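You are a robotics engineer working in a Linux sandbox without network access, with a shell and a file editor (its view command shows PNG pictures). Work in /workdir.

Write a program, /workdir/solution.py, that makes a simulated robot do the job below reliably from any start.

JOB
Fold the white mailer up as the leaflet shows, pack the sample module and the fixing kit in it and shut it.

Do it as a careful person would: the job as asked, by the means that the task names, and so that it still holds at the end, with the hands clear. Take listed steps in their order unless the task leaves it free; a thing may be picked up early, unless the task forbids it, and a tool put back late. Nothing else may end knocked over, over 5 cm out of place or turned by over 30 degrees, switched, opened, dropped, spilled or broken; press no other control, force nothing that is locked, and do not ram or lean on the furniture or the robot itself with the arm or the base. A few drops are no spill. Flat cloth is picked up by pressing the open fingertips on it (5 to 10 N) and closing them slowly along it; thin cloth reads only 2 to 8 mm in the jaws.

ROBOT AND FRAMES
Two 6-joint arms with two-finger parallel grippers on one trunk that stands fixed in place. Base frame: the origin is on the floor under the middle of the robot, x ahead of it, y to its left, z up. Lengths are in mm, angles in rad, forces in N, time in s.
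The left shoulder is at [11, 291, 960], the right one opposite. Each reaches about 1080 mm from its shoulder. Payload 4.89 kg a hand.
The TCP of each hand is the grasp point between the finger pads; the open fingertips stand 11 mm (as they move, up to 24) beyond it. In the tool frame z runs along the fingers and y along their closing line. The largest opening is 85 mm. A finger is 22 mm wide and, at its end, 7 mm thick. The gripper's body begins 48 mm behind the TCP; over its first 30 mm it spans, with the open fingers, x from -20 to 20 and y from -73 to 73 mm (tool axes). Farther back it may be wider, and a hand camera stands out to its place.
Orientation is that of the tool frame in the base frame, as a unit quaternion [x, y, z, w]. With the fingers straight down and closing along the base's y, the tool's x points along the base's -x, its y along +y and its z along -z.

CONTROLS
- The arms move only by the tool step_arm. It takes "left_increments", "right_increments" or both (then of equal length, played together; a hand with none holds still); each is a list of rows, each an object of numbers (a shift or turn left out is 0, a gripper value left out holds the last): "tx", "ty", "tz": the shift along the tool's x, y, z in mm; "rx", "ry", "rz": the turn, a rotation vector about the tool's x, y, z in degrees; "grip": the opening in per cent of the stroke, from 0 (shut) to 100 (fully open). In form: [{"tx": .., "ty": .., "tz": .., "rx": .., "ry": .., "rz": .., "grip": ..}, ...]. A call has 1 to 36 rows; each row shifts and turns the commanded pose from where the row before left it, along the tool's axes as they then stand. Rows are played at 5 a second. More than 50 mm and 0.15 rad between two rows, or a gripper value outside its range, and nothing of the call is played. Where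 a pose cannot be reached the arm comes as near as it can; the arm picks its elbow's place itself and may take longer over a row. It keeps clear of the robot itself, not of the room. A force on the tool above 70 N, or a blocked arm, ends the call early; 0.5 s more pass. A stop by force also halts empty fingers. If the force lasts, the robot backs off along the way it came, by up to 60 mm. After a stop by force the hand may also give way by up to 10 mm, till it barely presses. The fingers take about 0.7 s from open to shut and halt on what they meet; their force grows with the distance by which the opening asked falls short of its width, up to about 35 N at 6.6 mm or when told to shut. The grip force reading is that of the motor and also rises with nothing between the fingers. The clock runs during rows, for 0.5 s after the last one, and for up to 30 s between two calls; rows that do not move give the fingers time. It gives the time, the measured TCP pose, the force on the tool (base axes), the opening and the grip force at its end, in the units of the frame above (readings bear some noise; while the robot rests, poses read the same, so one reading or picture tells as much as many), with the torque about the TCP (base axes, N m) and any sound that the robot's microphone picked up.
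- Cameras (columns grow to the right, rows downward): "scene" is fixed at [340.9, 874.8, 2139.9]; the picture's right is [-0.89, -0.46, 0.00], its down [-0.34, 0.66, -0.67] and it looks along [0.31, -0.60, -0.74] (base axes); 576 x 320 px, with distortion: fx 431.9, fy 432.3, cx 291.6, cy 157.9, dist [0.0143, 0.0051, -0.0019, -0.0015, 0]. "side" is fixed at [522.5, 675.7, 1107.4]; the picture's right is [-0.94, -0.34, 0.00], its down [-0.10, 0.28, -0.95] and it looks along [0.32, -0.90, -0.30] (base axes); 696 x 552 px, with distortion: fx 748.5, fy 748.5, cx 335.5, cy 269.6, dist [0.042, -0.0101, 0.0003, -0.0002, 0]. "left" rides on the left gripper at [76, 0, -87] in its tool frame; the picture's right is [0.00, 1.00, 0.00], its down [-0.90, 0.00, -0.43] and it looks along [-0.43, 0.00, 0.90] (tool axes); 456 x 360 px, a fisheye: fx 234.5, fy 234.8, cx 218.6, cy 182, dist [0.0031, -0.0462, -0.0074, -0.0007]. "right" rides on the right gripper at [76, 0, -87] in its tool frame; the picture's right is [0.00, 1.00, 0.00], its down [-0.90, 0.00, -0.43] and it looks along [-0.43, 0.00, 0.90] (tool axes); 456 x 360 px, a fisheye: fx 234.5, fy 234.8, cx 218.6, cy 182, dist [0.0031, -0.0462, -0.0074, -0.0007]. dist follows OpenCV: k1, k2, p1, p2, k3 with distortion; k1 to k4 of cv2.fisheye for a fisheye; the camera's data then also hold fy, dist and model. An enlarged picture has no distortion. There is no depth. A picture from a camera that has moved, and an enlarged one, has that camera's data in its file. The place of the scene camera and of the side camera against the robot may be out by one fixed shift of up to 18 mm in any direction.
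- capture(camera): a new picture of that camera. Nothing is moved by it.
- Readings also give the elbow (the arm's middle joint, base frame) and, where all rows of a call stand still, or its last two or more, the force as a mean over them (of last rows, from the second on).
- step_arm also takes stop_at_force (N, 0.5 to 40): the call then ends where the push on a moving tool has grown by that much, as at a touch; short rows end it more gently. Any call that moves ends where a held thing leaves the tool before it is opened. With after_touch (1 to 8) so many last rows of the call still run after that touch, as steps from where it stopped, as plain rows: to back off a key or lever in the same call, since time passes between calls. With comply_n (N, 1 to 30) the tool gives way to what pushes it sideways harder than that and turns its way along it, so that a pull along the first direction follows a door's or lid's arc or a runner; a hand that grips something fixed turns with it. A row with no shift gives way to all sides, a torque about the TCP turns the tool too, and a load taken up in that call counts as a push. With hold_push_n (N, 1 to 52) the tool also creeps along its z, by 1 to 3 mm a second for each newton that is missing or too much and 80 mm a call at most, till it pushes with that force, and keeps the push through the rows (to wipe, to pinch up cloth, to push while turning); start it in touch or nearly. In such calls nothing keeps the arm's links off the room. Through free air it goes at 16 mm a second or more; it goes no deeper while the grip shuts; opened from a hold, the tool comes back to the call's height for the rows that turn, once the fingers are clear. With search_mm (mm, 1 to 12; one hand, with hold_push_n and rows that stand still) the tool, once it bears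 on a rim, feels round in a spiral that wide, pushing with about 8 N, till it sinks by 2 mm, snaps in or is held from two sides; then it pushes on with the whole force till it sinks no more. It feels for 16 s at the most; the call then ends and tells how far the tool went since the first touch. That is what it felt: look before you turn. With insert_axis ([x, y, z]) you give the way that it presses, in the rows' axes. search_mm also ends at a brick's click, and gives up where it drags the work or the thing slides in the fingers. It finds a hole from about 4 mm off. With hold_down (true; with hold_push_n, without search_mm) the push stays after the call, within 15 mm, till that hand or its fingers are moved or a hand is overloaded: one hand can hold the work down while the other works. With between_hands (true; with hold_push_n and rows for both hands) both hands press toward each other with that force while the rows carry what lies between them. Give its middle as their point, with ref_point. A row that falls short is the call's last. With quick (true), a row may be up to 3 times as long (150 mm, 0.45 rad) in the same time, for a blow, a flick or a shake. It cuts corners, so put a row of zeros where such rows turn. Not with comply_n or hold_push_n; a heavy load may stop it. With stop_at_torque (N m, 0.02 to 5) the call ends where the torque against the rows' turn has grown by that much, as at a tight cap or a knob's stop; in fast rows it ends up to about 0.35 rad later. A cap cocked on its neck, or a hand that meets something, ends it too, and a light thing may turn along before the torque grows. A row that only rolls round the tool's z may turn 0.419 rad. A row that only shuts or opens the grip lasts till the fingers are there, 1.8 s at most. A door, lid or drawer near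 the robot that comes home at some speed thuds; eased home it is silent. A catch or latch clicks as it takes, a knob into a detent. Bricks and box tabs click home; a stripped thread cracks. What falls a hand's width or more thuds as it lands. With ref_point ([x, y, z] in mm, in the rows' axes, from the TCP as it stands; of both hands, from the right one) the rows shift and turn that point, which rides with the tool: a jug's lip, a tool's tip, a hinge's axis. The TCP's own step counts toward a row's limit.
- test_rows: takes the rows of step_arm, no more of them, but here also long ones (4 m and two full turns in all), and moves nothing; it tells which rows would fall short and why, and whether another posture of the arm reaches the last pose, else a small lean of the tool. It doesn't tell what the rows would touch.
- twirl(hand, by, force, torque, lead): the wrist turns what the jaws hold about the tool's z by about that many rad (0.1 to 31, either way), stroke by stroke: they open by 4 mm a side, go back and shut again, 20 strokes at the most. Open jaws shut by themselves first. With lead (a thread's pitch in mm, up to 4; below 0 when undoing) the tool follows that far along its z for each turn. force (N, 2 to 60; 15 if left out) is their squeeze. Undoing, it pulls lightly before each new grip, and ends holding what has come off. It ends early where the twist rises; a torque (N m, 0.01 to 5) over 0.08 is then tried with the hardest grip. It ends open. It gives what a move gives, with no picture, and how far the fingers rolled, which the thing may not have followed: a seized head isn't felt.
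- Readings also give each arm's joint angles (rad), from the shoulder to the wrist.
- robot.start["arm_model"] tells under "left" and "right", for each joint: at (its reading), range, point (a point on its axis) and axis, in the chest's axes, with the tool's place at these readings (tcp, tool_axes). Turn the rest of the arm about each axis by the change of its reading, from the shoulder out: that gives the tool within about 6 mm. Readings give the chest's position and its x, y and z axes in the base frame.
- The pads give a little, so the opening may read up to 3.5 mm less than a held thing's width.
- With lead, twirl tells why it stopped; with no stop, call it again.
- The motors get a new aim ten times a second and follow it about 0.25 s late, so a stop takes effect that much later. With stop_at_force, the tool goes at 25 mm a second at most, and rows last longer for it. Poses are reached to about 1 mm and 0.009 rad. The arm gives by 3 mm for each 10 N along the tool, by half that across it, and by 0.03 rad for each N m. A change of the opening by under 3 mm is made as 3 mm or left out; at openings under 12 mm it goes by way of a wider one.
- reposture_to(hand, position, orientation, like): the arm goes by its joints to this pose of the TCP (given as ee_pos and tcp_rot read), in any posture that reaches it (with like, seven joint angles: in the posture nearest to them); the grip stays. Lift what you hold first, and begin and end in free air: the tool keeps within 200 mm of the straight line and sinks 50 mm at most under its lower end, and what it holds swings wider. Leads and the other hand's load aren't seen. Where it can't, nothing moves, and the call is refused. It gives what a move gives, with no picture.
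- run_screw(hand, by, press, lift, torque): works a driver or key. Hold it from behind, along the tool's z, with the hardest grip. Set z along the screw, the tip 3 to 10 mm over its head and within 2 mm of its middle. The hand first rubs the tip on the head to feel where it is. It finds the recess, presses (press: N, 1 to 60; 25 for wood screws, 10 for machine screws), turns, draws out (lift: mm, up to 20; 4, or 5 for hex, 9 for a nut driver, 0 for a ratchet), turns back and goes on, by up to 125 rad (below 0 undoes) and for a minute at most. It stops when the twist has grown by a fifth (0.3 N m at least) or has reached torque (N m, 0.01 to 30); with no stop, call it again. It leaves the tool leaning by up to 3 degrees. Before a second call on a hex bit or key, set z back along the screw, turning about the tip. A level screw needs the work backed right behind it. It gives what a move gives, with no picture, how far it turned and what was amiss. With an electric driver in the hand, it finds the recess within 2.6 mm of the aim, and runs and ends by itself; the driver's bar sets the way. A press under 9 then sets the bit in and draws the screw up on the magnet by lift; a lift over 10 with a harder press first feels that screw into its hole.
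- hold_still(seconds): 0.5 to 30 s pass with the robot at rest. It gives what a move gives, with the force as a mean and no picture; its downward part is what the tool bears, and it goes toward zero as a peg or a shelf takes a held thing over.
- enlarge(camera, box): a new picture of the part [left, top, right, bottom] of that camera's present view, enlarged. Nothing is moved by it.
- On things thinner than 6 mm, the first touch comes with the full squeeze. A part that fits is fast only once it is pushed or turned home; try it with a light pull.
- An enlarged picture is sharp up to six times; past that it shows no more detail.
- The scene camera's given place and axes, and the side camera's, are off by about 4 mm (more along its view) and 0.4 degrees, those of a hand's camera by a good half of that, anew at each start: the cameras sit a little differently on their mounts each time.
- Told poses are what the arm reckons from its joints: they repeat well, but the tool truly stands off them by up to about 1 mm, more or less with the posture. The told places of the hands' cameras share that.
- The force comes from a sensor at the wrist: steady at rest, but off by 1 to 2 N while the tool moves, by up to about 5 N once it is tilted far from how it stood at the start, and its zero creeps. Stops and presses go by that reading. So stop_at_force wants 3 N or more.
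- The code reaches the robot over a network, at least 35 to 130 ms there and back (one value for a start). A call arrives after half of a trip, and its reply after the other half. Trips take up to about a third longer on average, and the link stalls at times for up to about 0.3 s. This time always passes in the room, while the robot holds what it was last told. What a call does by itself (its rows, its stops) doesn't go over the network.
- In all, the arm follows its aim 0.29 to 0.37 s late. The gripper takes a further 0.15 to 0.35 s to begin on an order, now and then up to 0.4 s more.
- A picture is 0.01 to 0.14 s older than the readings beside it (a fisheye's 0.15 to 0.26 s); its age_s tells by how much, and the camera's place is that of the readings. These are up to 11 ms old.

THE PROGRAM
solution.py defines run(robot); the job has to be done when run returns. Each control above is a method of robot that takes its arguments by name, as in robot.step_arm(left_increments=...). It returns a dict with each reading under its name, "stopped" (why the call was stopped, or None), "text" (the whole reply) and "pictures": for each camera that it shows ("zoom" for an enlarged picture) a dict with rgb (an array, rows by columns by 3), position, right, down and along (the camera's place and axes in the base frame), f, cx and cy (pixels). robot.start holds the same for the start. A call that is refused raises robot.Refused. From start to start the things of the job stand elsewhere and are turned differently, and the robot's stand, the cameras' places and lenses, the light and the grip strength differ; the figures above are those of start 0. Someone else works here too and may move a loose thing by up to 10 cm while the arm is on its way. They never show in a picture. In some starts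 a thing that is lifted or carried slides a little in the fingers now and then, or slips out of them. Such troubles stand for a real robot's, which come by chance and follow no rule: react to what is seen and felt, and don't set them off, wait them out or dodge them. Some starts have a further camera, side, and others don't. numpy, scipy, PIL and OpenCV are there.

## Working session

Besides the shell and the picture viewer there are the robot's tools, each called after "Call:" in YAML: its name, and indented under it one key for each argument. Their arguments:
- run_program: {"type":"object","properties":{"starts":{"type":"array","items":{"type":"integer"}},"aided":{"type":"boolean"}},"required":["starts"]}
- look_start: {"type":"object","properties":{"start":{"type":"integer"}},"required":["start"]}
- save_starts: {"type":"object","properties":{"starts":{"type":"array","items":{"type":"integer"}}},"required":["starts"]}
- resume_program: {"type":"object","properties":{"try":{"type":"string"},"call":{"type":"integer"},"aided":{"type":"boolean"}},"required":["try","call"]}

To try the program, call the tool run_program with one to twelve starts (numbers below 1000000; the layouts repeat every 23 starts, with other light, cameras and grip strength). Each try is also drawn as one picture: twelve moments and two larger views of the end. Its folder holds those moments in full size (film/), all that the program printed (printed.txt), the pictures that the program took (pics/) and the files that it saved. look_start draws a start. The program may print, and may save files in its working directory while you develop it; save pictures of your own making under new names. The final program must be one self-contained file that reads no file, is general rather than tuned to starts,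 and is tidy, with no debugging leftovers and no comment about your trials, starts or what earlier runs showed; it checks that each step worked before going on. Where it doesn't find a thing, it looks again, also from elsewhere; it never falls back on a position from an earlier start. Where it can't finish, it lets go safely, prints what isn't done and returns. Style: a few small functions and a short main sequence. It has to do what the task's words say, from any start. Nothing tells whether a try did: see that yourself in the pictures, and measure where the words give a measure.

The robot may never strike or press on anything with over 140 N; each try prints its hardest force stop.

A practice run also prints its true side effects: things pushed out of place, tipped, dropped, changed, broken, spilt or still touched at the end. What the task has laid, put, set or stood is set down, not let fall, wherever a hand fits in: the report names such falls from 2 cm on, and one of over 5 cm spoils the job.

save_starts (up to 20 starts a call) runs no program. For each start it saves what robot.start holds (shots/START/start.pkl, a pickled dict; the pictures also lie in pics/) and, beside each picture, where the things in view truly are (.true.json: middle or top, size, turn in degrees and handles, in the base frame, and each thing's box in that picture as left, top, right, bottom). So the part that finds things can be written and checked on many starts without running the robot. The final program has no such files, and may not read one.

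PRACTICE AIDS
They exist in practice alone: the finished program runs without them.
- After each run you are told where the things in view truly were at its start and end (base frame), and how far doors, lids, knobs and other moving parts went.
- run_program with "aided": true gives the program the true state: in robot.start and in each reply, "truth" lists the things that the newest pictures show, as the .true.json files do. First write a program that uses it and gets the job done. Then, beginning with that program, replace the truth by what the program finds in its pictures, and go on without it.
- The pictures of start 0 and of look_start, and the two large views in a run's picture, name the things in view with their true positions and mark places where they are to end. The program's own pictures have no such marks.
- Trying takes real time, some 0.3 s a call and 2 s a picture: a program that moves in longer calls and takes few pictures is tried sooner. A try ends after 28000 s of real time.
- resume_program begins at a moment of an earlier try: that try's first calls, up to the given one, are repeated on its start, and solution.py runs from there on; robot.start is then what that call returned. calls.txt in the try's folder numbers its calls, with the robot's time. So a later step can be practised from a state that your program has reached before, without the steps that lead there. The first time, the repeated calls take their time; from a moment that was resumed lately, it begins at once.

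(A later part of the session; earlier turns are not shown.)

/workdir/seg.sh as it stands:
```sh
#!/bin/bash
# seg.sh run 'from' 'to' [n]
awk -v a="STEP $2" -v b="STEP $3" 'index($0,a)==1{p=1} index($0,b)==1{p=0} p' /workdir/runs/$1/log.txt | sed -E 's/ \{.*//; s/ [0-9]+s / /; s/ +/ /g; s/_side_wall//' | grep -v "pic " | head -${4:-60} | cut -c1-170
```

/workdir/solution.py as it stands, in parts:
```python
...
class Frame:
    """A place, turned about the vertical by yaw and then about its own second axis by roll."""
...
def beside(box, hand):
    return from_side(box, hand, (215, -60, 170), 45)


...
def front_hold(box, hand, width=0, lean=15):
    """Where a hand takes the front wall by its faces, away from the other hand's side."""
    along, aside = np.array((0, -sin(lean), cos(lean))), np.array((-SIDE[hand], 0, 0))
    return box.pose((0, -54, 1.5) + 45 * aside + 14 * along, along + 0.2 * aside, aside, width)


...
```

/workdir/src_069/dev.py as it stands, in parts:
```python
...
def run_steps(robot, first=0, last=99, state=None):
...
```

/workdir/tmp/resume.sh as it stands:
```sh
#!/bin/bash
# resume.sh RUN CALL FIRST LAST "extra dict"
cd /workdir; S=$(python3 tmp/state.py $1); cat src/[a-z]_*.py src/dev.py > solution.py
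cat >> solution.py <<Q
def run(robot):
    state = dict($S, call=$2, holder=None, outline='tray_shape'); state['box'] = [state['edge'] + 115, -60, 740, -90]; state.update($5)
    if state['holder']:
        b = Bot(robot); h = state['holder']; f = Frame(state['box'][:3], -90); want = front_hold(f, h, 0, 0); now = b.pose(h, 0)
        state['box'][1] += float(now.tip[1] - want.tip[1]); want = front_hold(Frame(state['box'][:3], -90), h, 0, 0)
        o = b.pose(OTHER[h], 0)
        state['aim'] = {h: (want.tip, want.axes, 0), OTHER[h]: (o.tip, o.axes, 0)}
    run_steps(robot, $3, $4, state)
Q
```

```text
truly, parts that move: white mailer left inner wall turns from 90 (shut) to 0 (open) degrees: 0 at the start, 0 to 5.6 on the way, 0.8 at the end; white mailer left wall top turns from 90 (shut) to 0 (open) degrees: 0 at the start, 0 to 6.2 on the way, 0.9 at the end; white mailer left front ear turns from 90 (shut) to 0 (open) degrees: -0 at the start, -16 to 169.2 on the way, 85.9 at the end; white mailer left outer wall turns from 90 (shut) to 0 (open) degrees: -0 at the start, -1.4 to 92.7 on the way, 44.6 at the end; white mailer left back ear turns from 90 (shut) to 0 (open) degrees: 0 at the start, -73.7 to 170 on the way, 86.6 at the end; white mailer front wall turns from 90 (shut) to 0 (open) degrees: 0 at the start, 0 to 142.3 on the way, 82.2 at the end; white mailer right front ear turns from 90 (shut) to 0 (open) degrees: -0 at the start, -16 to 167.7 on the way, 85.6 at the end; white mailer right outer wall turns from 90 (shut) to 0 (open) degrees: -0 at the start, -0 to 92.7 on the way, 46.7 at the end
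Trouble with locking the right wall: the side wall's tabs did not click home
Trouble with locking the right wall: stopped in row 1 (right hand): the held thing left the tool; the commanded pose is now the measured one
Trouble with locking the right wall: stopped in row 1 (right hand): the held thing left the tool; the commanded pose is now the measured one
Not done: locking the right wall, locking the left wall, packing the sample module, packing the fixing kit, folding the right wing, folding the left wing, folding the tuck flap, shutting the lid

start 242: the program ran to its end; ended at 688 s after 387 calls; force stops 0; side effects: none; picture: runs/069_start242/film.png
truly, at the start (base frame, mm): white mailer middle [757.0, -203.0, 741.0], turned -129.0 degrees; sample module middle [770.0, 97.0, 752.0], turned 112.0 degrees; white mailer inside top [760.0, -205.0, 743.0], turned -129.0 degrees; fixing kit middle [811.0, -511.0, 749.0], turned 19.0 degrees; white mailer right inner wall middle [629.0, -359.0, 741.0], turned to 0.0 degrees (shut 90.0, open 0.0); white mailer right wall top middle [651.0, -332.0, 741.0], turned to 0.0 degrees (shut 90.0, open 0.0); white mailer right back ear middle [748.0, -349.0, 741.0], turned to 0.0 degrees (shut 90.0, open 0.0); white mailer right outer wall middle [674.0, -304.0, 741.0], turned to -0.0 degrees (shut 90.0, open 0.0); white mailer right lid wing middle [820.0, -397.0, 741.0], turned to 0.0 degrees (shut 90.0, open 0.0); white mailer right front ear middle [616.0, -241.0, 741.0], turned to -0.0 degrees (shut 90.0, open 0.0); white mailer left front ear middle [766.0, -57.0, 741.0], turned to -0.0 degrees (shut 90.0, open 0.0); white mailer front wall middle [690.0, -148.0, 741.0], turned to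 0.0 degrees (shut 90.0, open 0.0); white mailer back wall middle [824.0, -257.0, 741.0], turned to -0.0 degrees (shut 90.0, open 0.0); white mailer lid middle [890.0, -311.0, 741.0], turned to -0.0 degrees (shut 90.0, open 0.0); white mailer tuck flap middle [953.0, -362.0, 741.0], turned to -0.0 degrees (shut 90.0, open 0.0); white mailer left outer wall middle [839.0, -101.0, 741.0], turned to -0.0 degrees (shut 90.0, open 0.0)
truly, at the end (base frame, mm): white mailer middle [716.0, -60.0, 741.0], turned -91.0 degrees; sample module middle [713.0, -60.0, 755.0], turned 89.0 degrees; white mailer inside top [720.0, -60.0, 743.0], turned -91.0 degrees; fixing kit middle [717.0, -58.0, 776.0], turned 89.0 degrees; white mailer right wall top middle [715.0, -156.0, 806.0], turned to 92.7 degrees (shut 90.0, open 0.0); white mailer left wall top middle [717.0, 35.0, 807.0], turned to 89.4 degrees (shut 90.0, open 0.0); white mailer right front ear middle [685.0, -155.0, 773.0], turned to 89.5 degrees (shut 90.0, open 0.0); white mailer left front ear middle [687.0, 35.0, 773.0], turned to 89.5 degrees (shut 90.0, open 0.0); white mailer right outer wall middle [715.0, -159.0, 774.0], turned to 89.6 degrees (shut 90.0, open 0.0); white mailer left outer wall middle [717.0, 38.0, 774.0], turned to 89.6 degrees (shut 90.0, open 0.0); white mailer right lid wing middle [717.0, -148.0, 781.0], turned to 89.1 degrees (shut 90.0, open 0.0); white mailer left lid wing middle [719.0, 27.0, 781.0], turned to 89.1 degrees (shut 90.0, open 0.0); white mailer right inner wall middle [715.0, -152.0, 774.0], turned to 86.6 degrees (shut 90.0, open 0.0); white mailer left inner wall middle [717.0, 31.0, 775.0], turned to 90.0 degrees (shut 90.0, open 0.0); white mailer right back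 ear middle [745.0, -156.0, 772.0], turned to 89.5 degrees (shut 90.0, open 0.0); white mailer left back ear middle [747.0, 34.0, 772.0], turned to 89.5 degrees (shut 90.0, open 0.0)
truly, parts that move: white mailer right inner wall turns from 90 (shut) to 0 (open) degrees: 0 at the start, 0 to 106.7 on the way, 86.6 at the end; white mailer right wall top turns from 90 (shut) to 0 (open) degrees: 0 at the start, 0 to 99.5 on the way, 92.7 at the end; white mailer right back ear turns from 90 (shut) to 0 (open) degrees: 0 at the start, -75.3 to 169 on the way, 89.5 at the end; white mailer right outer wall turns from 90 (shut) to 0 (open) degrees: -0 at the start, -0.1 to 93.1 on the way, 89.6 at the end; white mailer right lid wing turns from 90 (shut) to 0 (open) degrees: 0 at the start, -0.3 to 162.7 on the way, 89.1 at the end; white mailer right front ear turns from 90 (shut) to 0 (open) degrees: -0 at the start, -19.5 to 169.7 on the way, 89.5 at the end; white mailer left front ear turns from 90 (shut) to 0 (open) degrees: -0 at the start, -19.5 to 166.4 on the way, 89.5 at the end; white mailer front wall turns from 90 (shut) to 0 (open) degrees: 0 at the start, 0 to 143.6 on the way, 89.2 at the end
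The mailer is folded, packed and shut.

start 243: the program ran to its end; ended at 692 s after 374 calls; force stops 0; side effects: none; picture: runs/069_start243/film.png
truly, at the start (base frame, mm): white mailer middle [779.0, -307.0, 741.0], turned -9.0 degrees; sample module middle [716.0, 166.0, 752.0], turned 96.0 degrees; white mailer inside top [780.0, -303.0, 743.0], turned -9.0 degrees; fixing kit middle [717.0, -532.0, 749.0], turned -8.0 degrees; white mailer left front ear middle [649.0, -372.0, 741.0], turned to -0.0 degrees (shut 90.0, open 0.0); white mailer left inner wall middle [580.0, -275.0, 741.0], turned to -0.0 degrees (shut 90.0, open 0.0); white mailer left wall top middle [615.0, -281.0, 741.0], turned to -0.0 degrees (shut 90.0, open 0.0); white mailer left outer wall middle [650.0, -286.0, 741.0], turned to -0.0 degrees (shut 90.0, open 0.0); white mailer left lid wing middle [697.0, -120.0, 741.0], turned to 0.0 degrees (shut 90.0, open 0.0); white mailer front wall middle [766.0, -392.0, 741.0], turned to 0.0 degrees (shut 90.0, open 0.0); white mailer left back ear middle [675.0, -204.0, 741.0], turned to 0.0 degrees (shut 90.0, open 0.0); white mailer tuck flap middle [819.0, -57.0, 741.0], turned to -0.0 degrees (shut 90.0, open 0.0)
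truly, at the end (base frame, mm): white mailer middle [713.0, -58.0, 741.0], turned -88.0 degrees; sample module middle [709.0, -63.0, 755.0], turned 93.0 degrees; white mailer inside top [717.0, -58.0, 743.0], turned -88.0 degrees; fixing kit middle [712.0, -56.0, 776.0], turned 93.0 degrees; white mailer left wall top middle [710.0, 37.0, 806.0], turned to 92.5 degrees (shut 90.0, open 0.0); white mailer right wall top middle [716.0, -153.0, 807.0], turned to 89.3 degrees (shut 90.0, open 0.0); white mailer left front ear middle [679.0, 36.0, 773.0], turned to 89.5 degrees (shut 90.0, open 0.0); white mailer right front ear middle [686.0, -154.0, 773.0], turned to 89.5 degrees (shut 90.0, open 0.0); white mailer left outer wall middle [710.0, 41.0, 774.0], turned to 89.6 degrees (shut 90.0, open 0.0); white mailer left lid wing middle [711.0, 30.0, 780.0], turned to 89.1 degrees (shut 90.0, open 0.0); white mailer left inner wall middle [710.0, 34.0, 774.0], turned to 86.9 degrees (shut 90.0, open 0.0); white mailer right outer wall middle [716.0, -156.0, 774.0], turned to 89.6 degrees (shut 90.0, open 0.0); white mailer right lid wing middle [717.0, -145.0, 780.0], turned to 89.1 degrees (shut 90.0, open 0.0); white mailer right inner wall middle [716.0, -149.0, 775.0], turned to 90.0 degrees (shut 90.0, open 0.0); white mailer left back ear middle [739.0, 38.0, 772.0], turned to 89.5 degrees (shut 90.0, open 0.0); white mailer right back ear middle [746.0, -152.0, 772.0], turned to 89.5 degrees (shut 90.0, open 0.0)
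truly, parts that move: white mailer left front ear turns from 90 (shut) to 0 (open) degrees: -0 at the start, -21.7 to 166.7 on the way, 89.5 at the end; white mailer left inner wall turns from 90 (shut) to 0 (open) degrees: -0 at the start, -0 to 109.2 on the way, 86.9 at the end; white mailer left wall top turns from 90 (shut) to 0 (open) degrees: -0 at the start, -0 to 99.5 on the way, 92.5 at the end; white mailer left outer wall turns from 90 (shut) to 0 (open) degrees: -0 at the start, -0 to 93.4 on the way, 89.6 at the end; white mailer left lid wing turns from 90 (shut) to 0 (open) degrees: 0 at the start, 0 to 161.6 on the way, 89.1 at the end; white mailer front wall turns from 90 (shut) to 0 (open) degrees: 0 at the start, 0 to 144.4 on the way, 89.2 at the end; white mailer left back ear turns from 90 (shut) to 0 (open) degrees: 0 at the start, -77.2 to 172 on the way, 89.5 at the end; white mailer tuck flap turns from 90 (shut) to 0 (open) degrees: -0 at the start, -1.3 to 125.4 on the way, 88.3 at the end
The mailer is folded, packed and shut.

start 244: the program ran to its end; ended at 718 s after 415 calls; force stops 0; side effects: none; picture: runs/069_start244/film.png
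truly, at the start (base frame, mm): white mailer middle [703.0, -163.0, 741.0], turned -90.0 degrees; sample module middle [874.0, 105.0, 752.0], turned 149.0 degrees; white mailer inside top [707.0, -163.0, 743.0], turned -90.0 degrees; fixing kit middle [879.0, -492.0, 749.0], turned 165.0 degrees; white mailer right inner wall middle [703.0, -365.0, 741.0], turned to 0.0 degrees (shut 90.0, open 0.0); white mailer right wall top middle [703.0, -329.0, 741.0], turned to 0.0 degrees (shut 90.0, open 0.0); white mailer right outer wall middle [703.0, -294.0, 741.0], turned to -0.0 degrees (shut 90.0, open 0.0); white mailer right front ear middle [618.0, -281.0, 741.0], turned to -0.0 degrees (shut 90.0, open 0.0); white mailer right back ear middle [788.0, -281.0, 741.0], turned to 0.0 degrees (shut 90.0, open 0.0); white mailer right lid wing middle [874.0, -273.0, 741.0], turned to 0.0 degrees (shut 90.0, open 0.0); white mailer front wall middle [616.0, -163.0, 741.0], turned to -0.0 degrees (shut 90.0, open 0.0); white mailer back wall middle [789.0, -163.0, 741.0], turned to -0.0 degrees (shut 90.0, open 0.0); white mailer lid middle [874.0, -162.0, 741.0], turned to -0.0 degrees (shut 90.0, open 0.0); white mailer left front ear middle [617.0, -44.0, 741.0], turned to -0.0 degrees (shut 90.0, open 0.0)
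truly, at the end (base frame, mm): white mailer middle [717.0, -59.0, 741.0], turned -90.0 degrees; sample module middle [712.0, -60.0, 755.0], turned 90.0 degrees; white mailer inside top [721.0, -59.0, 743.0], turned -90.0 degrees; fixing kit middle [716.0, -57.0, 776.0], turned -90.0 degrees; white mailer left wall top middle [716.0, 36.0, 806.0], turned to 93.0 degrees (shut 90.0, open 0.0); white mailer right wall top middle [717.0, -154.0, 807.0], turned to 90.3 degrees (shut 90.0, open 0.0); white mailer left front ear middle [686.0, 36.0, 773.0], turned to 89.5 degrees (shut 90.0, open 0.0); white mailer right front ear middle [686.0, -154.0, 773.0], turned to 89.5 degrees (shut 90.0, open 0.0); white mailer left outer wall middle [716.0, 39.0, 774.0], turned to 89.6 degrees (shut 90.0, open 0.0); white mailer right outer wall middle [717.0, -158.0, 774.0], turned to 89.6 degrees (shut 90.0, open 0.0); white mailer left lid wing middle [717.0, 28.0, 782.0], turned to 89.0 degrees (shut 90.0, open 0.0); white mailer right lid wing middle [718.0, -147.0, 782.0], turned to 89.0 degrees (shut 90.0, open 0.0); white mailer left inner wall middle [717.0, 32.0, 774.0], turned to 86.3 degrees (shut 90.0, open 0.0); white mailer right inner wall middle [717.0, -150.0, 775.0], turned to 89.1 degrees (shut 90.0, open 0.0); white mailer left back ear middle [746.0, 36.0, 772.0], turned to 89.5 degrees (shut 90.0, open 0.0); white mailer right back ear middle [746.0, -154.0, 772.0], turned to 89.5 degrees (shut 90.0, open 0.0)
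truly, parts that move: white mailer right inner wall turns from 90 (shut) to 0 (open) degrees: 0 at the start, 0 to 108.3 on the way, 89.1 at the end; white mailer right wall top turns from 90 (shut) to 0 (open) degrees: 0 at the start, 0 to 99.4 on the way, 90.3 at the end; white mailer right outer wall turns from 90 (shut) to 0 (open) degrees: -0 at the start, -2.2 to 92.7 on the way, 89.6 at the end; white mailer right front ear turns from 90 (shut) to 0 (open) degrees: -0 at the start, -17.6 to 167.7 on the way, 89.5 at the end; white mailer right back ear turns from 90 (shut) to 0 (open) degrees: 0 at the start, -72.9 to 168.8 on the way, 89.5 at the end; white mailer right lid wing turns from 90 (shut) to 0 (open) degrees: 0 at the start, -0.5 to 162.8 on the way, 89 at the end; white mailer front wall turns from 90 (shut) to 0 (open) degrees: -0 at the start, -0 to 142.9 on the way, 89.3 at the end; white mailer back wall turns from 90 (shut) to 0 (open) degrees: -0 at the start, -0 to 160.9 on the way, 91.1 at the end
Trouble with putting the fixing kit aside: the fixing kit is not between the fingers
The mailer is folded, packed and shut.

start 245: the program ran to its end; ended at 790 s after 444 calls; force stops 0; side effects: none; picture: runs/069_start245/film.png
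truly, at the start (base frame, mm): white mailer middle [694.0, -191.0, 741.0], turned -94.0 degrees; sample module middle [867.0, 91.0, 752.0], turned -136.0 degrees; white mailer inside top [698.0, -191.0, 743.0], turned -94.0 degrees; fixing kit middle [787.0, -460.0, 749.0], turned 34.0 degrees; white mailer right inner wall middle [681.0, -393.0, 741.0], turned to 0.0 degrees (shut 90.0, open 0.0); white mailer right wall top middle [683.0, -358.0, 741.0], turned to 0.0 degrees (shut 90.0, open 0.0); white mailer right outer wall middle [686.0, -322.0, 741.0], turned to -0.0 degrees (shut 90.0, open 0.0); white mailer right front ear middle [602.0, -304.0, 741.0], turned to -0.0 degrees (shut 90.0, open 0.0); white mailer right back ear middle [771.0, -315.0, 741.0], turned to 0.0 degrees (shut 90.0, open 0.0); white mailer right lid wing middle [858.0, -313.0, 741.0], turned to 0.0 degrees (shut 90.0, open 0.0); white mailer front wall middle [608.0, -185.0, 741.0], turned to -0.0 degrees (shut 90.0, open 0.0); white mailer back wall middle [781.0, -197.0, 741.0], turned to -0.0 degrees (shut 90.0, open 0.0)
truly, at the end (base frame, mm): white mailer middle [711.0, -59.0, 741.0], turned -90.0 degrees; sample module middle [706.0, -61.0, 755.0], turned 89.0 degrees; white mailer inside top [715.0, -59.0, 743.0], turned -90.0 degrees; fixing kit middle [710.0, -57.0, 776.0], turned 90.0 degrees; white mailer left wall top middle [712.0, 36.0, 806.0], turned to 92.4 degrees (shut 90.0, open 0.0); white mailer right wall top middle [711.0, -154.0, 806.0], turned to 94.8 degrees (shut 90.0, open 0.0); white mailer left front ear middle [681.0, 36.0, 773.0], turned to 89.5 degrees (shut 90.0, open 0.0); white mailer right front ear middle [680.0, -154.0, 773.0],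 turned to 89.5 degrees (shut 90.0, open 0.0); white mailer left outer wall middle [712.0, 39.0, 774.0], turned to 89.6 degrees (shut 90.0, open 0.0); white mailer right outer wall middle [711.0, -158.0, 774.0], turned to 89.6 degrees (shut 90.0, open 0.0); white mailer left lid wing middle [713.0, 28.0, 781.0], turned to 89.1 degrees (shut 90.0, open 0.0); white mailer right lid wing middle [712.0, -147.0, 781.0], turned to 88.1 degrees (shut 90.0, open 0.0); white mailer left inner wall middle [712.0, 32.0, 774.0], turned to 86.9 degrees (shut 90.0, open 0.0); white mailer right inner wall middle [711.0, -151.0, 774.0], turned to 85.5 degrees (shut 90.0, open 0.0); white mailer left back ear middle [741.0, 36.0, 772.0], turned to 89.5 degrees (shut 90.0, open 0.0); white mailer right back ear middle [740.0, -154.0, 772.0], turned to 89.5 degrees (shut 90.0, open 0.0)
truly, parts that move: white mailer right inner wall turns from 90 (shut) to 0 (open) degrees: 0 at the start, 0 to 110 on the way, 85.5 at the end; white mailer right wall top turns from 90 (shut) to 0 (open) degrees: 0 at the start, 0 to 99.5 on the way, 94.8 at the end; white mailer right outer wall turns from 90 (shut) to 0 (open) degrees: -0 at the start, -2.1 to 93 on the way, 89.6 at the end; white mailer right front ear turns from 90 (shut) to 0 (open) degrees: -0 at the start, -19.6 to 167.9 on the way, 89.5 at the end; white mailer right back ear turns from 90 (shut) to 0 (open) degrees: 0 at the start, -74.6 to 172 on the way, 89.5 at the end; white mailer right lid wing turns from 90 (shut) to 0 (open) degrees: 0 at the start, -0.7 to 161.1 on the way, 88.1 at the end; white mailer front wall turns from 90 (shut) to 0 (open) degrees: -0 at the start, -0 to 143.6 on the way, 89.2 at the end; white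 mailer back wall turns from 90 (shut) to 0 (open) degrees: -0 at the start, -0 to 161.4 on the way, 91.2 at the end
Trouble with packing the sample module: stopped in row 7 (left hand): the held thing left the tool; the commanded pose is now the measured one
Trouble with packing the sample module: stopped in row 8 (left hand): the held thing left the tool; the commanded pose is now the measured one
The mailer is folded, packed and shut.

start 246: the program ran to its end; ended at 745 s after 425 calls; force stops 0; side effects: none; picture: runs/069_start246/film.png
truly, at the start (base frame, mm): white mailer middle [786.0, -188.0, 741.0], turned -141.0 degrees; sample module middle [741.0, 179.0, 752.0], turned 2.0 degrees; white mailer inside top [789.0, -191.0, 743.0], turned -141.0 degrees; fixing kit middle [734.0, -501.0, 749.0], turned 134.0 degrees; white mailer right inner wall middle [629.0, -315.0, 741.0], turned to 0.0 degrees (shut 90.0, open 0.0); white mailer right wall top middle [657.0, -293.0, 741.0], turned to 0.0 degrees (shut 90.0, open 0.0); white mailer right front ear middle [640.0, -197.0, 741.0], turned to -0.0 degrees (shut 90.0, open 0.0); white mailer right outer wall middle [685.0, -271.0, 741.0], turned to -0.0 degrees (shut 90.0, open 0.0); white mailer right back ear middle [748.0, -329.0, 741.0], turned to 0.0 degrees (shut 90.0, open 0.0); white mailer front wall middle [732.0, -121.0, 741.0], turned to 0.0 degrees (shut 90.0, open 0.0); white mailer right lid wing middle [808.0, -391.0, 741.0], turned to 0.0 degrees (shut 90.0, open 0.0); white mailer left front ear middle [825.0, -47.0, 741.0], turned to -0.0 degrees (shut 90.0, open 0.0); white mailer back wall middle [841.0, -255.0, 741.0], turned to -0.0 degrees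 (shut 90.0, open 0.0)
truly, at the end (base frame, mm): white mailer middle [716.0, -60.0, 741.0], turned -90.0 degrees; sample module middle [715.0, -60.0, 755.0], turned -90.0 degrees; white mailer inside top [720.0, -60.0, 743.0], turned -90.0 degrees; fixing kit middle [717.0, -62.0, 776.0], turned -91.0 degrees; white mailer right wall top middle [716.0, -156.0, 807.0], turned to 90.1 degrees (shut 90.0, open 0.0); white mailer left wall top middle [717.0, 35.0, 806.0], turned to 92.4 degrees (shut 90.0, open 0.0); white mailer right front ear middle [685.0, -155.0, 773.0], turned to 89.5 degrees (shut 90.0, open 0.0); white mailer left front ear middle [687.0, 35.0, 773.0], turned to 89.5 degrees (shut 90.0, open 0.0); white mailer right outer wall middle [716.0, -159.0, 774.0], turned to 89.6 degrees (shut 90.0, open 0.0); white mailer left outer wall middle [717.0, 38.0, 774.0], turned to 89.6 degrees (shut 90.0, open 0.0); white mailer right lid wing middle [717.0, -148.0, 780.0], turned to 89.1 degrees (shut 90.0, open 0.0); white mailer right inner wall middle [716.0, -152.0, 775.0], turned to 89.3 degrees (shut 90.0, open 0.0); white mailer left lid wing middle [718.0, 27.0, 780.0], turned to 89.1 degrees (shut 90.0, open 0.0); white mailer left inner wall middle [717.0, 31.0, 774.0], turned to 86.9 degrees (shut 90.0, open 0.0); white mailer right back ear middle [745.0, -156.0, 772.0], turned to 89.5 degrees (shut 90.0, open 0.0); white mailer left back ear middle [747.0, 34.0, 772.0], turned to 89.5 degrees (shut 90.0, open 0.0)
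truly, parts that move: white mailer right inner wall turns from 90 (shut) to 0 (open) degrees: 0 at the start, 0 to 105.4 on the way, 89.3 at the end; white mailer right wall top turns from 90 (shut) to 0 (open) degrees: 0 at the start, 0 to 99.5 on the way, 90.1 at the end; white mailer right front ear turns from 90 (shut) to 0 (open) degrees: -0 at the start, -21.4 to 165 on the way, 89.5 at the end; white mailer right outer wall turns from 90 (shut) to 0 (open) degrees: -0 at the start, -2.1 to 90.7 on the way, 89.6 at the end; white mailer right back ear turns from 90 (shut) to 0 (open) degrees: 0 at the start, -77.6 to 172 on the way, 89.5 at the end; white mailer front wall turns from 90 (shut) to 0 (open) degrees: 0 at the start, 0 to 144.3 on the way, 89.2 at the end; white mailer right lid wing turns from 90 (shut) to 0 (open) degrees: 0 at the start, -0.2 to 164.9 on the way, 89.1 at the end; white mailer left front ear turns from 90 (shut) to 0 (open) degrees: -0 at the start, -21.4 to 170.3 on the way, 89.5 at the end
Trouble with packing the sample module: stopped in row 6 (left hand): the held thing left the tool; the commanded pose is now the measured one
Trouble with packing the fixing kit: stopped in row 15 (right hand): the held thing left the tool; the commanded pose is now the measured one
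The mailer is folded, packed and shut.

start 247: the program ran to its end; ended at 683 s after 389 calls; force stops 0; side effects: none; picture: runs/069_start247/film.png
truly, at the start (base frame, mm): white mailer middle [769.0, -137.0, 741.0], turned -152.0 degrees; sample module middle [712.0, 162.0, 752.0], turned 145.0 degrees; white mailer inside top [771.0, -140.0, 743.0], turned -152.0 degrees; fixing kit middle [739.0, -482.0, 749.0], turned -42.0 degrees; white mailer right front ear middle [624.0, -117.0, 741.0], turned to -0.0 degrees (shut 90.0, open 0.0); white mailer front wall middle [729.0, -60.0, 741.0], turned to 0.0 degrees (shut 90.0, open 0.0); white mailer left front ear middle [835.0, -6.0, 741.0], turned to -0.0 degrees (shut 90.0, open 0.0); white mailer right outer wall middle [653.0, -198.0, 741.0], turned to -0.0 degrees (shut 90.0, open 0.0); white mailer right wall top middle [621.0, -214.0, 741.0], turned to -0.0 degrees (shut 90.0, open 0.0); white mailer right inner wall middle [590.0, -231.0, 741.0], turned to -0.0 degrees (shut 90.0, open 0.0); white mailer right lid wing middle [751.0, -340.0, 741.0], turned to 0.0 degrees (shut 90.0, open 0.0); white mailer right back ear middle [704.0, -267.0, 741.0], turned to 0.0 degrees (shut 90.0, open 0.0); white mailer left outer wall middle [885.0, -76.0, 741.0], turned to -0.0 degrees (shut 90.0, open 0.0)
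truly, at the end (base frame, mm): white mailer middle [721.0, -59.0, 741.0], turned -90.0 degrees; sample module middle [717.0, -62.0, 755.0], turned 90.0 degrees; white mailer inside top [725.0, -59.0, 743.0], turned -90.0 degrees; fixing kit middle [722.0, -61.0, 776.0], turned 90.0 degrees; white mailer left wall top middle [721.0, 36.0, 806.0], turned to 90.8 degrees (shut 90.0, open 0.0); white mailer right wall top middle [721.0, -155.0, 806.0], turned to 92.7 degrees (shut 90.0, open 0.0); white mailer left front ear middle [691.0, 36.0, 773.0], turned to 89.5 degrees (shut 90.0, open 0.0); white mailer right front ear middle [691.0, -154.0, 773.0], turned to 89.5 degrees (shut 90.0, open 0.0); white mailer left outer wall middle [721.0, 39.0, 774.0], turned to 89.6 degrees (shut 90.0, open 0.0); white mailer right outer wall middle [721.0, -158.0, 774.0], turned to 89.6 degrees (shut 90.0, open 0.0); white mailer left lid wing middle [722.0, 28.0, 781.0], turned to 89.1 degrees (shut 90.0, open 0.0); white mailer right lid wing middle [722.0, -147.0, 781.0], turned to 89.1 degrees (shut 90.0, open 0.0); white mailer left inner wall middle [721.0, 32.0, 774.0], turned to 88.6 degrees (shut 90.0, open 0.0); white mailer right inner wall middle [721.0, -151.0, 774.0], turned to 86.7 degrees (shut 90.0, open 0.0); white mailer left back ear middle [751.0, 36.0, 772.0], turned to 89.5 degrees (shut 90.0, open 0.0); white mailer right back ear middle [751.0, -154.0, 772.0], turned to 89.5 degrees (shut 90.0, open 0.0)
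truly, parts that move: white mailer right front ear turns from 90 (shut) to 0 (open) degrees: -0 at the start, -26.3 to 165.7 on the way, 89.5 at the end; white mailer front wall turns from 90 (shut) to 0 (open) degrees: 0 at the start, 0 to 146 on the way, 89.2 at the end; white mailer left front ear turns from 90 (shut) to 0 (open) degrees: -0 at the start, -26.3 to 170.1 on the way, 89.5 at the end; white mailer right outer wall turns from 90 (shut) to 0 (open) degrees: -0 at the start, -2.2 to 92.5 on the way, 89.6 at the end; white mailer right wall top turns from 90 (shut) to 0 (open) degrees: -0 at the start, -0 to 99.5 on the way, 92.7 at the end; white mailer right inner wall turns from 90 (shut) to 0 (open) degrees: -0 at the start, -0 to 110.2 on the way, 86.7 at the end; white mailer right lid wing turns from 90 (shut) to 0 (open) degrees: 0 at the start, 0 to 160.9 on the way, 89.1 at the end; white mailer right back ear turns from 90 (shut) to 0 (open) degrees: 0 at the start, -77 to 172 on the way, 89.5 at the end
Trouble with putting the fixing kit aside: the fixing kit is not between the fingers
The mailer is folded, packed and shut.
```

View /workdir/runs/069_start241/film.png

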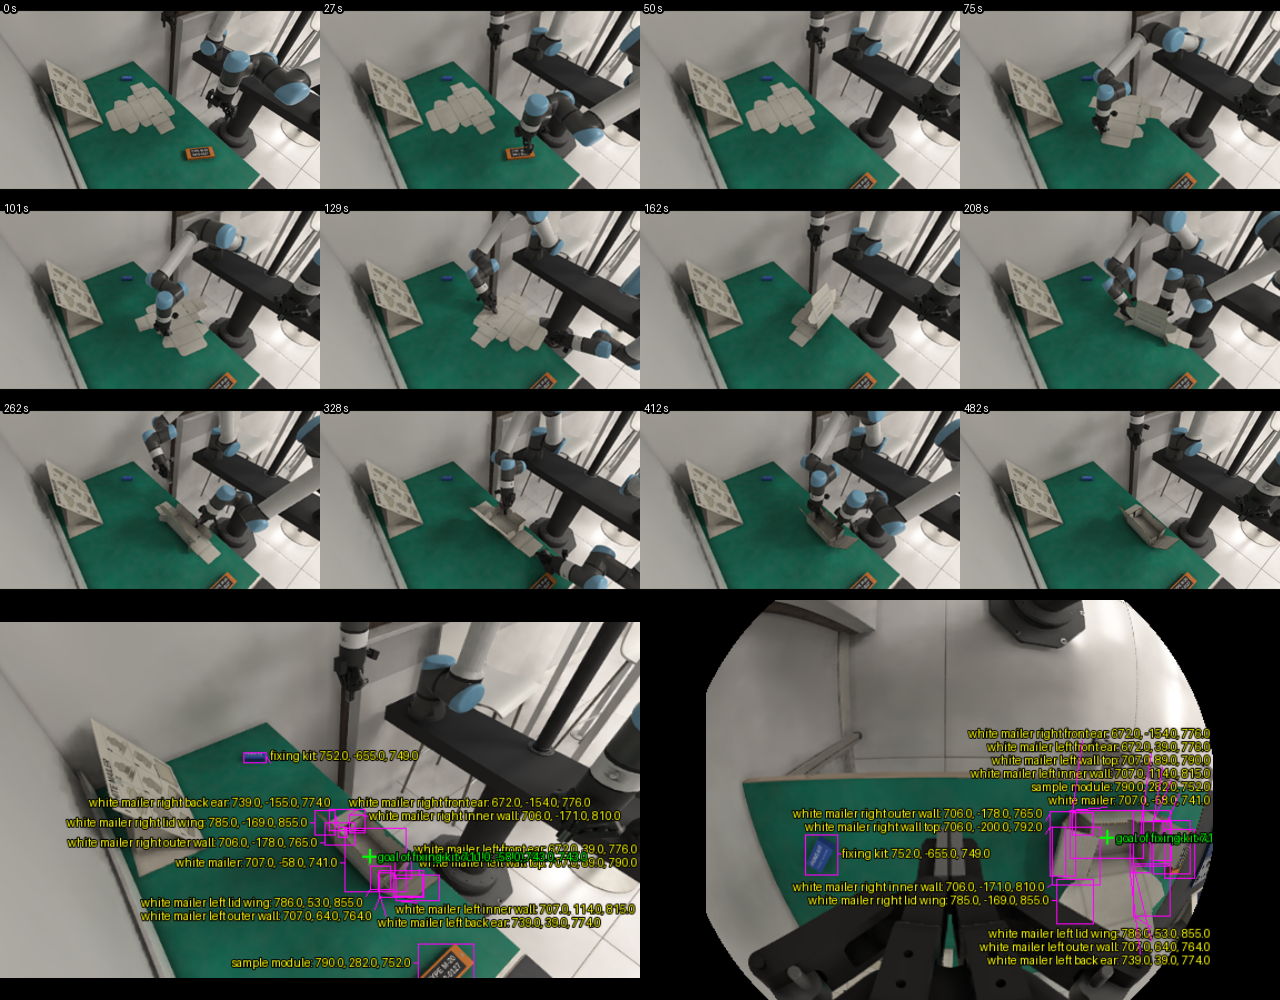

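```bash
cd /workdir; awk '{d=$2-p; p=$2; if ($1>120) printf "%s:%.1f%s ", $1,d,($4=="step_arm"?"":substr($4,1,1))} END{print ""}' runs/069_start241/calls.txt; ls runs/069_start241/pics/*.png | xargs -n1 basename | tr '\n' ' '
```

```text
121:3.5 122:2.8 123:1.1h 124:0.1c 125:0.1c 126:0.9 127:1.1h 128:0.1c 129:0.1c 130:3.3 131:2.9 132:1.5 133:1.9 134:0.9 135:1.1h 136:0.1c 137:0.9 138:1.8 139:3.9 140:2.7 141:1.5 142:3.3 143:2.6h 144:1.9 145:4.7 146:0.8 147:0.9 148:1.7 149:4.5 150:2.3 151:1.4 152:4.5 153:2.3 154:1.3 155:1.0h 156:0.1c 157:1.5 158:4.1 159:2.9 160:1.5 161:1.5 162:3.8 163:1.1 164:1.7 165:4.5 166:2.2 167:1.5 168:4.5 169:2.3 170:1.4 171:1.1h 172:0.1c 173:1.5 174:0.9 175:0.9 176:1.9 177:1.3 178:2.4 179:1.6 180:5.3 181:2.5 182:3.3 183:1.1h 184:0.1c 185:4.1 186:2.8 187:1.5 188:1.5 189:3.9 190:1.1 191:1.8 192:1.3 193:2.4 194:1.7 195:5.2 196:2.7 197:3.3 198:1.1h 199:0.0c 200:0.9 201:1.1 202:4.3 203:2.6 204:1.5 205:1.7 206:2.6h 207:1.9 208:4.8 209:1.5 210:0.9 211:1.5 212:2.8 213:2.1 214:2.3 215:2.0 216:1.5 217:1.5 218:1.3 219:2.6 220:1.5 221:1.3 222:1.3 223:1.6 224:4.6 225:1.3 226:0.9 227:3.2 228:0.9 229:2.0 230:1.5 231:2.8 232:2.1 233:2.5 234:2.7 235:1.5 236:1.5 237:3.7 238:0.8 239:2.1 240:1.7 241:2.9 242:2.1 243:2.3 244:2.4 245:1.6 246:1.5 247:3.6 248:1.5 249:4.5 250:0.9 
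000_left.png 000_right.png 000_scene.png 000_side.png 004_left.png 005_right.png 008_left.png 009_right.png 013_left.png 014_right.png 018_left.png 019_right.png 022_left.png 026_left.png 040_left.png 041_right.png 044_left.png 045_right.png 048_left.png 049_right.png 053_left.png 070_left.png 071_right.png 075_left.png 092_left.png 093_right.png 098_left.png 114_left.png 115_right.png 117_left.png 118_right.png 121_right.png 134_left.png 135_right.png 140_left.png 152_left.png 153_right.png 156_left.png 157_right.png 165_right.png 188_right.png 206_left.png 219_left.png 236_right.png 
```

```bash
cd /workdir && sed -i "s/want = front_hold(Frame(state\['box'\]\[:3\], -90), h, 0, 0)/want = front_hold(Frame(state['box'][:3], -90), h, 0, state.get('lean', 0))/" tmp/resume.sh && tmp/resume.sh 069_start241 199 11 13 "dict(holder='left', lean=15, outline='ENDS_UP')" && tail -9 solution.py | cut -c1-250
```

```text
    SHOWN.clear(); print('END', changes())
def run(robot):
    state = dict({'edge': 592.0, 'ends': [-840.0, 370.0], 'errors': [[0.069, 0.043, 0.434, -0.045, 0.855, 0.458, 0.569], [-0.036, 0.136, -0.662, -0.11, -0.166, 0.005, 1.113]]}, call=199, holder=None, outline='tray_shape'); state['box'] = [state['edge
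    if state['holder']:
        b = Bot(robot); h = state['holder']; f = Frame(state['box'][:3], -90); want = front_hold(f, h, 0, 0); now = b.pose(h, 0)
        state['box'][1] += float(now.tip[1] - want.tip[1]); want = front_hold(Frame(state['box'][:3], -90), h, 0, state.get('lean', 0))
        o = b.pose(OTHER[h], 0)
        state['aim'] = {h: (want.tip, want.axes, 0), OTHER[h]: (o.tip, o.axes, 0)}
    run_steps(robot, 11, 13, state)
```

Call:
resume_program:
  try: "069_start241"
  call: 199
  aided: true

```text
start 241: the program ran to its end; ended at 429 s after 26 calls; force stops 0; side effects: sp box front is still touched; picture: runs/070_start241/film.png
truly, at the start (base frame, mm): white mailer middle [763.0, -333.0, 741.0], turned -98.0 degrees; sample module middle [753.0, 108.0, 752.0], turned 148.0 degrees; white mailer inside top [767.0, -333.0, 743.0], turned -98.0 degrees; fixing kit middle [752.0, -655.0, 749.0], turned 143.0 degrees; white mailer left inner wall middle [790.0, -132.0, 741.0], turned to 0.0 degrees (shut 90.0, open 0.0); white mailer left wall top middle [785.0, -167.0, 741.0], turned to 0.0 degrees (shut 90.0, open 0.0); white mailer left front ear middle [694.0, -203.0, 741.0], turned to -0.0 degrees (shut 90.0, open 0.0); white mailer left outer wall middle [780.0, -203.0, 741.0], turned to -0.0 degrees (shut 90.0, open 0.0); white mailer left back ear middle [863.0, -226.0, 741.0], turned to 0.0 degrees (shut 90.0, open 0.0)
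truly, at the end (base frame, mm): white mailer middle [706.0, -60.0, 742.0], turned -90.0 degrees; sample module middle [790.0, 282.0, 752.0], turned -180.0 degrees; white mailer inside top [710.0, -60.0, 743.0], turned -90.0 degrees; fixing kit middle [752.0, -655.0, 749.0], turned 143.0 degrees; white mailer front wall middle [652.0, -59.0, 774.0], turned to 89.9 degrees (shut 90.0, open 0.0); white mailer left front ear middle [677.0, 37.0, 773.0], turned to 86.1 degrees (shut 90.0, open 0.0); white mailer left outer wall middle [707.0, 62.0, 765.0], turned to 45.1 degrees (shut 90.0, open 0.0); white mailer right lid wing middle [780.0, -171.0, 856.0], turned to -0.3 degrees (shut 90.0, open 0.0); white mailer left back ear middle [738.0, 36.0, 773.0], turned to 86.6 degrees (shut 90.0, open 0.0); white mailer right wall top middle [706.0, -155.0, 806.0], turned to 93.2 degrees (shut 90.0, open 0.0); white mailer left wall top middle [707.0, 87.0, 790.0], turned to 0.9 degrees (shut 90.0, open 0.0); white mailer back wall middle [761.0, -60.0, 774.0], turned to 88.0 degrees (shut 90.0, open 0.0); white mailer right inner wall middle [706.0, -151.0, 774.0], turned to 86.1 degrees (shut 90.0, open 0.0); white mailer right outer wall middle [706.0, -158.0, 774.0], turned to 89.6 degrees (shut 90.0, open 0.0); white mailer lid middle [780.0, -60.0, 856.0], turned to -17.8 degrees (shut 90.0, open 0.0); white mailer right front ear middle [676.0, -155.0, 773.0], turned to 89.5 degrees (shut 90.0, open 0.0)
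truly, parts that move: white mailer left inner wall turns from 90 (shut) to 0 (open) degrees: 0 at the start, 0 to 5.6 on the way, 0.8 at the end; white mailer left wall top turns from 90 (shut) to 0 (open) degrees: 0 at the start, 0 to 6.2 on the way, 0.9 at the end; white mailer left front ear turns from 90 (shut) to 0 (open) degrees: -0 at the start, -16 to 169.2 on the way, 86.1 at the end; white mailer left outer wall turns from 90 (shut) to 0 (open) degrees: -0 at the start, -1.4 to 92.7 on the way, 45.1 at the end; white mailer left back ear turns from 90 (shut) to 0 (open) degrees: 0 at the start, -73.7 to 170 on the way, 86.6 at the end; white mailer front wall turns from 90 (shut) to 0 (open) degrees: 0 at the start, 0 to 142.3 on the way, 89.9 at the end; white mailer right front ear turns from 90 (shut) to 0 (open) degrees: -0 at the start, -16 to 167.7 on the way, 89.5 at the end; white mailer right outer wall turns from 90 (shut) to 0 (open) degrees: -0 at the start, -0 to 92.7 on the way, 89.6 at the end
#225 END F=90 B=88 L=-18 lo=45 ro=90 rt=93 ri=86 lfe=86 rfe=90 lbe=87 rbe=90 box(706,-60,742;-90,0) mod(790,282,752;-180,0) kit(752,-655,749;143,0)
```

```bash
cd /workdir && ./seg.sh 070_start241 "standing" zz 80
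```

```text
STEP standing the back wall upright
 BOXERR uv [ 0.6 -0. ] 0.0
#200 hold_for:770 l F=-1,0,0 w=2.7 z=15 F=75 B=78 L=-18 lo=45 lfe=86 rfe=86 lbe=87 rbe=86 box(707,-60,742;-90,0) mod(790,282,752;-180,0) kit(752,-655,749;143,0) 
#201 hold_for:776 r F=-1,-2,3 w=0.0 z=170 
#202 lean_lid_back:794 r F=-2,-2,5 w=85.2 z=130 
#203 lean_lid_back:795 r F=-3,-2,5 w=85.2 z=120 ro=46 
#204 lean_lid_back:796 r F=-2,-1,5 w=2.7 z=120 B=81 
#205 lean_lid_back:798 r F=1,-4,6 w=3.3 z=111 B=88 L=-42 box(705,-60,742;-91,0) 
#207 lean_lid_back:800 r F=-3,-1,4 w=2.7 z=126 B=92 L=-17 box(707,-60,742;-90,0) 
#208 lean_lid_back:802 r F=-1,-1,3 w=0.0 z=170 B=90 
STEP locking the right wall
 BOXERR uv [ 0.6 -0. ] 0.0
#209 hold_for:770 l F=-1,0,1 w=2.7 z=16 F=90 B=88 
#210 hold_for:776 r F=-1,-1,3 w=0.0 z=170 
#211 roll:875 r F=-1,-1,4 w=0.0 z=55 
#212 roll:876 r F=-2,-2,4 w=47.7 z=89 ro=78 rt=3 ri=2 rfe=89 rbe=88 
#213 roll:877 r F=0,-2,3 w=47.7 z=83 ro=90 rt=44 ri=12 rbe=90 
#214 roll:878 r F=-1,0,3 w=48.0 z=37 rt=99 ri=28 
#215 roll:879 r F=-1,1,2 w=31.2 z=16 ri=57 
#216 roll:880 r F=-1,3,-1 w=20.7 z=19 rt=84 ri=83 
#217 roll:881 r F=-1,3,-3 w=15.3 z=21 rt=72 ri=101 
#218 roll:882 r F=0,-1,-4 w=9.3 z=21 ri=109 
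#219 roll:883 r F=-3,-2,11 w=9.3 z=19 
#220 roll:884 r F=0,0,0 w=30.3 z=14 rt=77 ri=102 
#221 roll:886 r F=-1,0,0 w=30.3 z=95 
#222 roll:887 r F=0,0,0 w=0.0 z=96 
#223 roll:888 r F=0,1,0 w=0.0 z=73 
#224 roll:889 r F=-4,1,22 w=0.0 z=66 rt=94 ri=86 heard: click, click
#225 roll:890 r F=0,0,0 w=0.0 z=140 
PRINT END F=90 B=88 L=-18 lo=45 ro=90 rt=93 ri=86 lfe=86 rfe=90 lbe=87 rbe=90 box(706,-60,742;-90,0) mod(790,282,752;-180,0) kit(752,-655,749;143,0)
```

```bash
cd /workdir && cat src/[a-z]_*.py src/dev.py > solution.py && cat >> solution.py <<'E'
def run(robot):
    state = dict({'edge': 592.0, 'ends': [-840.0, 370.0], 'errors': [[0.069, 0.043, 0.434, -0.045, 0.855, 0.458, 0.569], [-0.036, 0.136, -0.662, -0.11, -0.166, 0.005, 1.113]]}, call=199, holder='left', outline='ENDS_UP', box=[707,-60,740,-90])
    box = Frame((707,-60,740),-90); state['aim'] = {'left': tuple(front_hold(box,'left')), 'right': tuple(beside(box,'right'))}
    run_steps(robot, 11, 13, state)
E
```

```text
(no output)
```

Call:
resume_program:
  try: "069_start241"
  call: 199
  aided: true

```text
start 241: the program ran to its end; ended at 486 s after 53 calls; force stops 0; side effects: sp box front is still touched; picture: runs/071_start241/film.png
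truly, at the start (base frame, mm): white mailer middle [763.0, -333.0, 741.0], turned -98.0 degrees; sample module middle [753.0, 108.0, 752.0], turned 148.0 degrees; white mailer inside top [767.0, -333.0, 743.0], turned -98.0 degrees; fixing kit middle [752.0, -655.0, 749.0], turned 143.0 degrees; white mailer left inner wall middle [790.0, -132.0, 741.0], turned to 0.0 degrees (shut 90.0, open 0.0); white mailer left wall top middle [785.0, -167.0, 741.0], turned to 0.0 degrees (shut 90.0, open 0.0); white mailer left front ear middle [694.0, -203.0, 741.0], turned to -0.0 degrees (shut 90.0, open 0.0); white mailer left outer wall middle [780.0, -203.0, 741.0], turned to -0.0 degrees (shut 90.0, open 0.0); white mailer left back ear middle [863.0, -226.0, 741.0], turned to 0.0 degrees (shut 90.0, open 0.0)
truly, at the end (base frame, mm): white mailer middle [707.0, -59.0, 742.0], turned -90.0 degrees; sample module middle [790.0, 282.0, 752.0], turned -180.0 degrees; white mailer inside top [711.0, -59.0, 743.0], turned -90.0 degrees; fixing kit middle [752.0, -655.0, 749.0], turned 143.0 degrees; white mailer front wall middle [653.0, -59.0, 774.0], turned to 89.7 degrees (shut 90.0, open 0.0); white mailer left front ear middle [677.0, 37.0, 773.0], turned to 85.9 degrees (shut 90.0, open 0.0); white mailer left outer wall middle [707.0, 62.0, 765.0], turned to 44.9 degrees (shut 90.0, open 0.0); white mailer left back ear middle [740.0, 37.0, 774.0], turned to 86.6 degrees (shut 90.0, open 0.0); white mailer left wall top middle [708.0, 87.0, 790.0], turned to 0.9 degrees (shut 90.0, open 0.0); white mailer back wall middle [763.0, -60.0, 774.0], turned to 86.4 degrees (shut 90.0, open 0.0); white mailer left inner wall middle [708.0, 112.0, 816.0], turned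 to 0.8 degrees (shut 90.0, open 0.0); white mailer right front ear middle [677.0, -156.0, 773.0], turned to 85.6 degrees (shut 90.0, open 0.0); white mailer lid middle [786.0, -60.0, 855.0], turned to -18.7 degrees (shut 90.0, open 0.0); white mailer left lid wing middle [786.0, 51.0, 855.0], turned to 0.0 degrees (shut 90.0, open 0.0); white mailer right back ear middle [739.0, -156.0, 774.0], turned to 86.4 degrees (shut 90.0, open 0.0); white mailer right outer wall middle [707.0, -184.0, 762.0], turned to 37.9 degrees (shut 90.0, open 0.0)
truly, parts that move: white mailer left inner wall turns from 90 (shut) to 0 (open) degrees: 0 at the start, 0 to 0.9 on the way, 0.8 at the end; white mailer left wall top turns from 90 (shut) to 0 (open) degrees: 0 at the start, 0 to 1 on the way, 0.9 at the end; white mailer left front ear turns from 90 (shut) to 0 (open) degrees: -0 at the start, -0 to 86 on the way, 85.9 at the end; white mailer left outer wall turns from 90 (shut) to 0 (open) degrees: -0 at the start, -0 to 45.3 on the way, 44.9 at the end; white mailer left back ear turns from 90 (shut) to 0 (open) degrees: 0 at the start, 0 to 87.9 on the way, 86.6 at the end; white mailer front wall turns from 90 (shut) to 0 (open) degrees: 74.8 at the start, 74.8 to 90 on the way, 89.7 at the end; white mailer back wall turns from 90 (shut) to 0 (open) degrees: 78.4 at the start, 78.4 to 92.5 on the way, 86.4 at the end; white mailer right inner wall turns from 90 (shut) to 0 (open) degrees: 0.9 at the start, 0.9 to 109.5 on the way, 54.4 at the end
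#225 Trouble with locking the right wall: the side wall's tabs did not click home
#235 Trouble with locking the right wall: stopped in row 1 (right hand): the held thing left the tool; the commanded pose is now the measured one
#250 Trouble with locking the right wall: stopped in row 3 (right hand): the held thing left the tool; the commanded pose is now the measured one
#252 GAVE UP at locking the right wall
```

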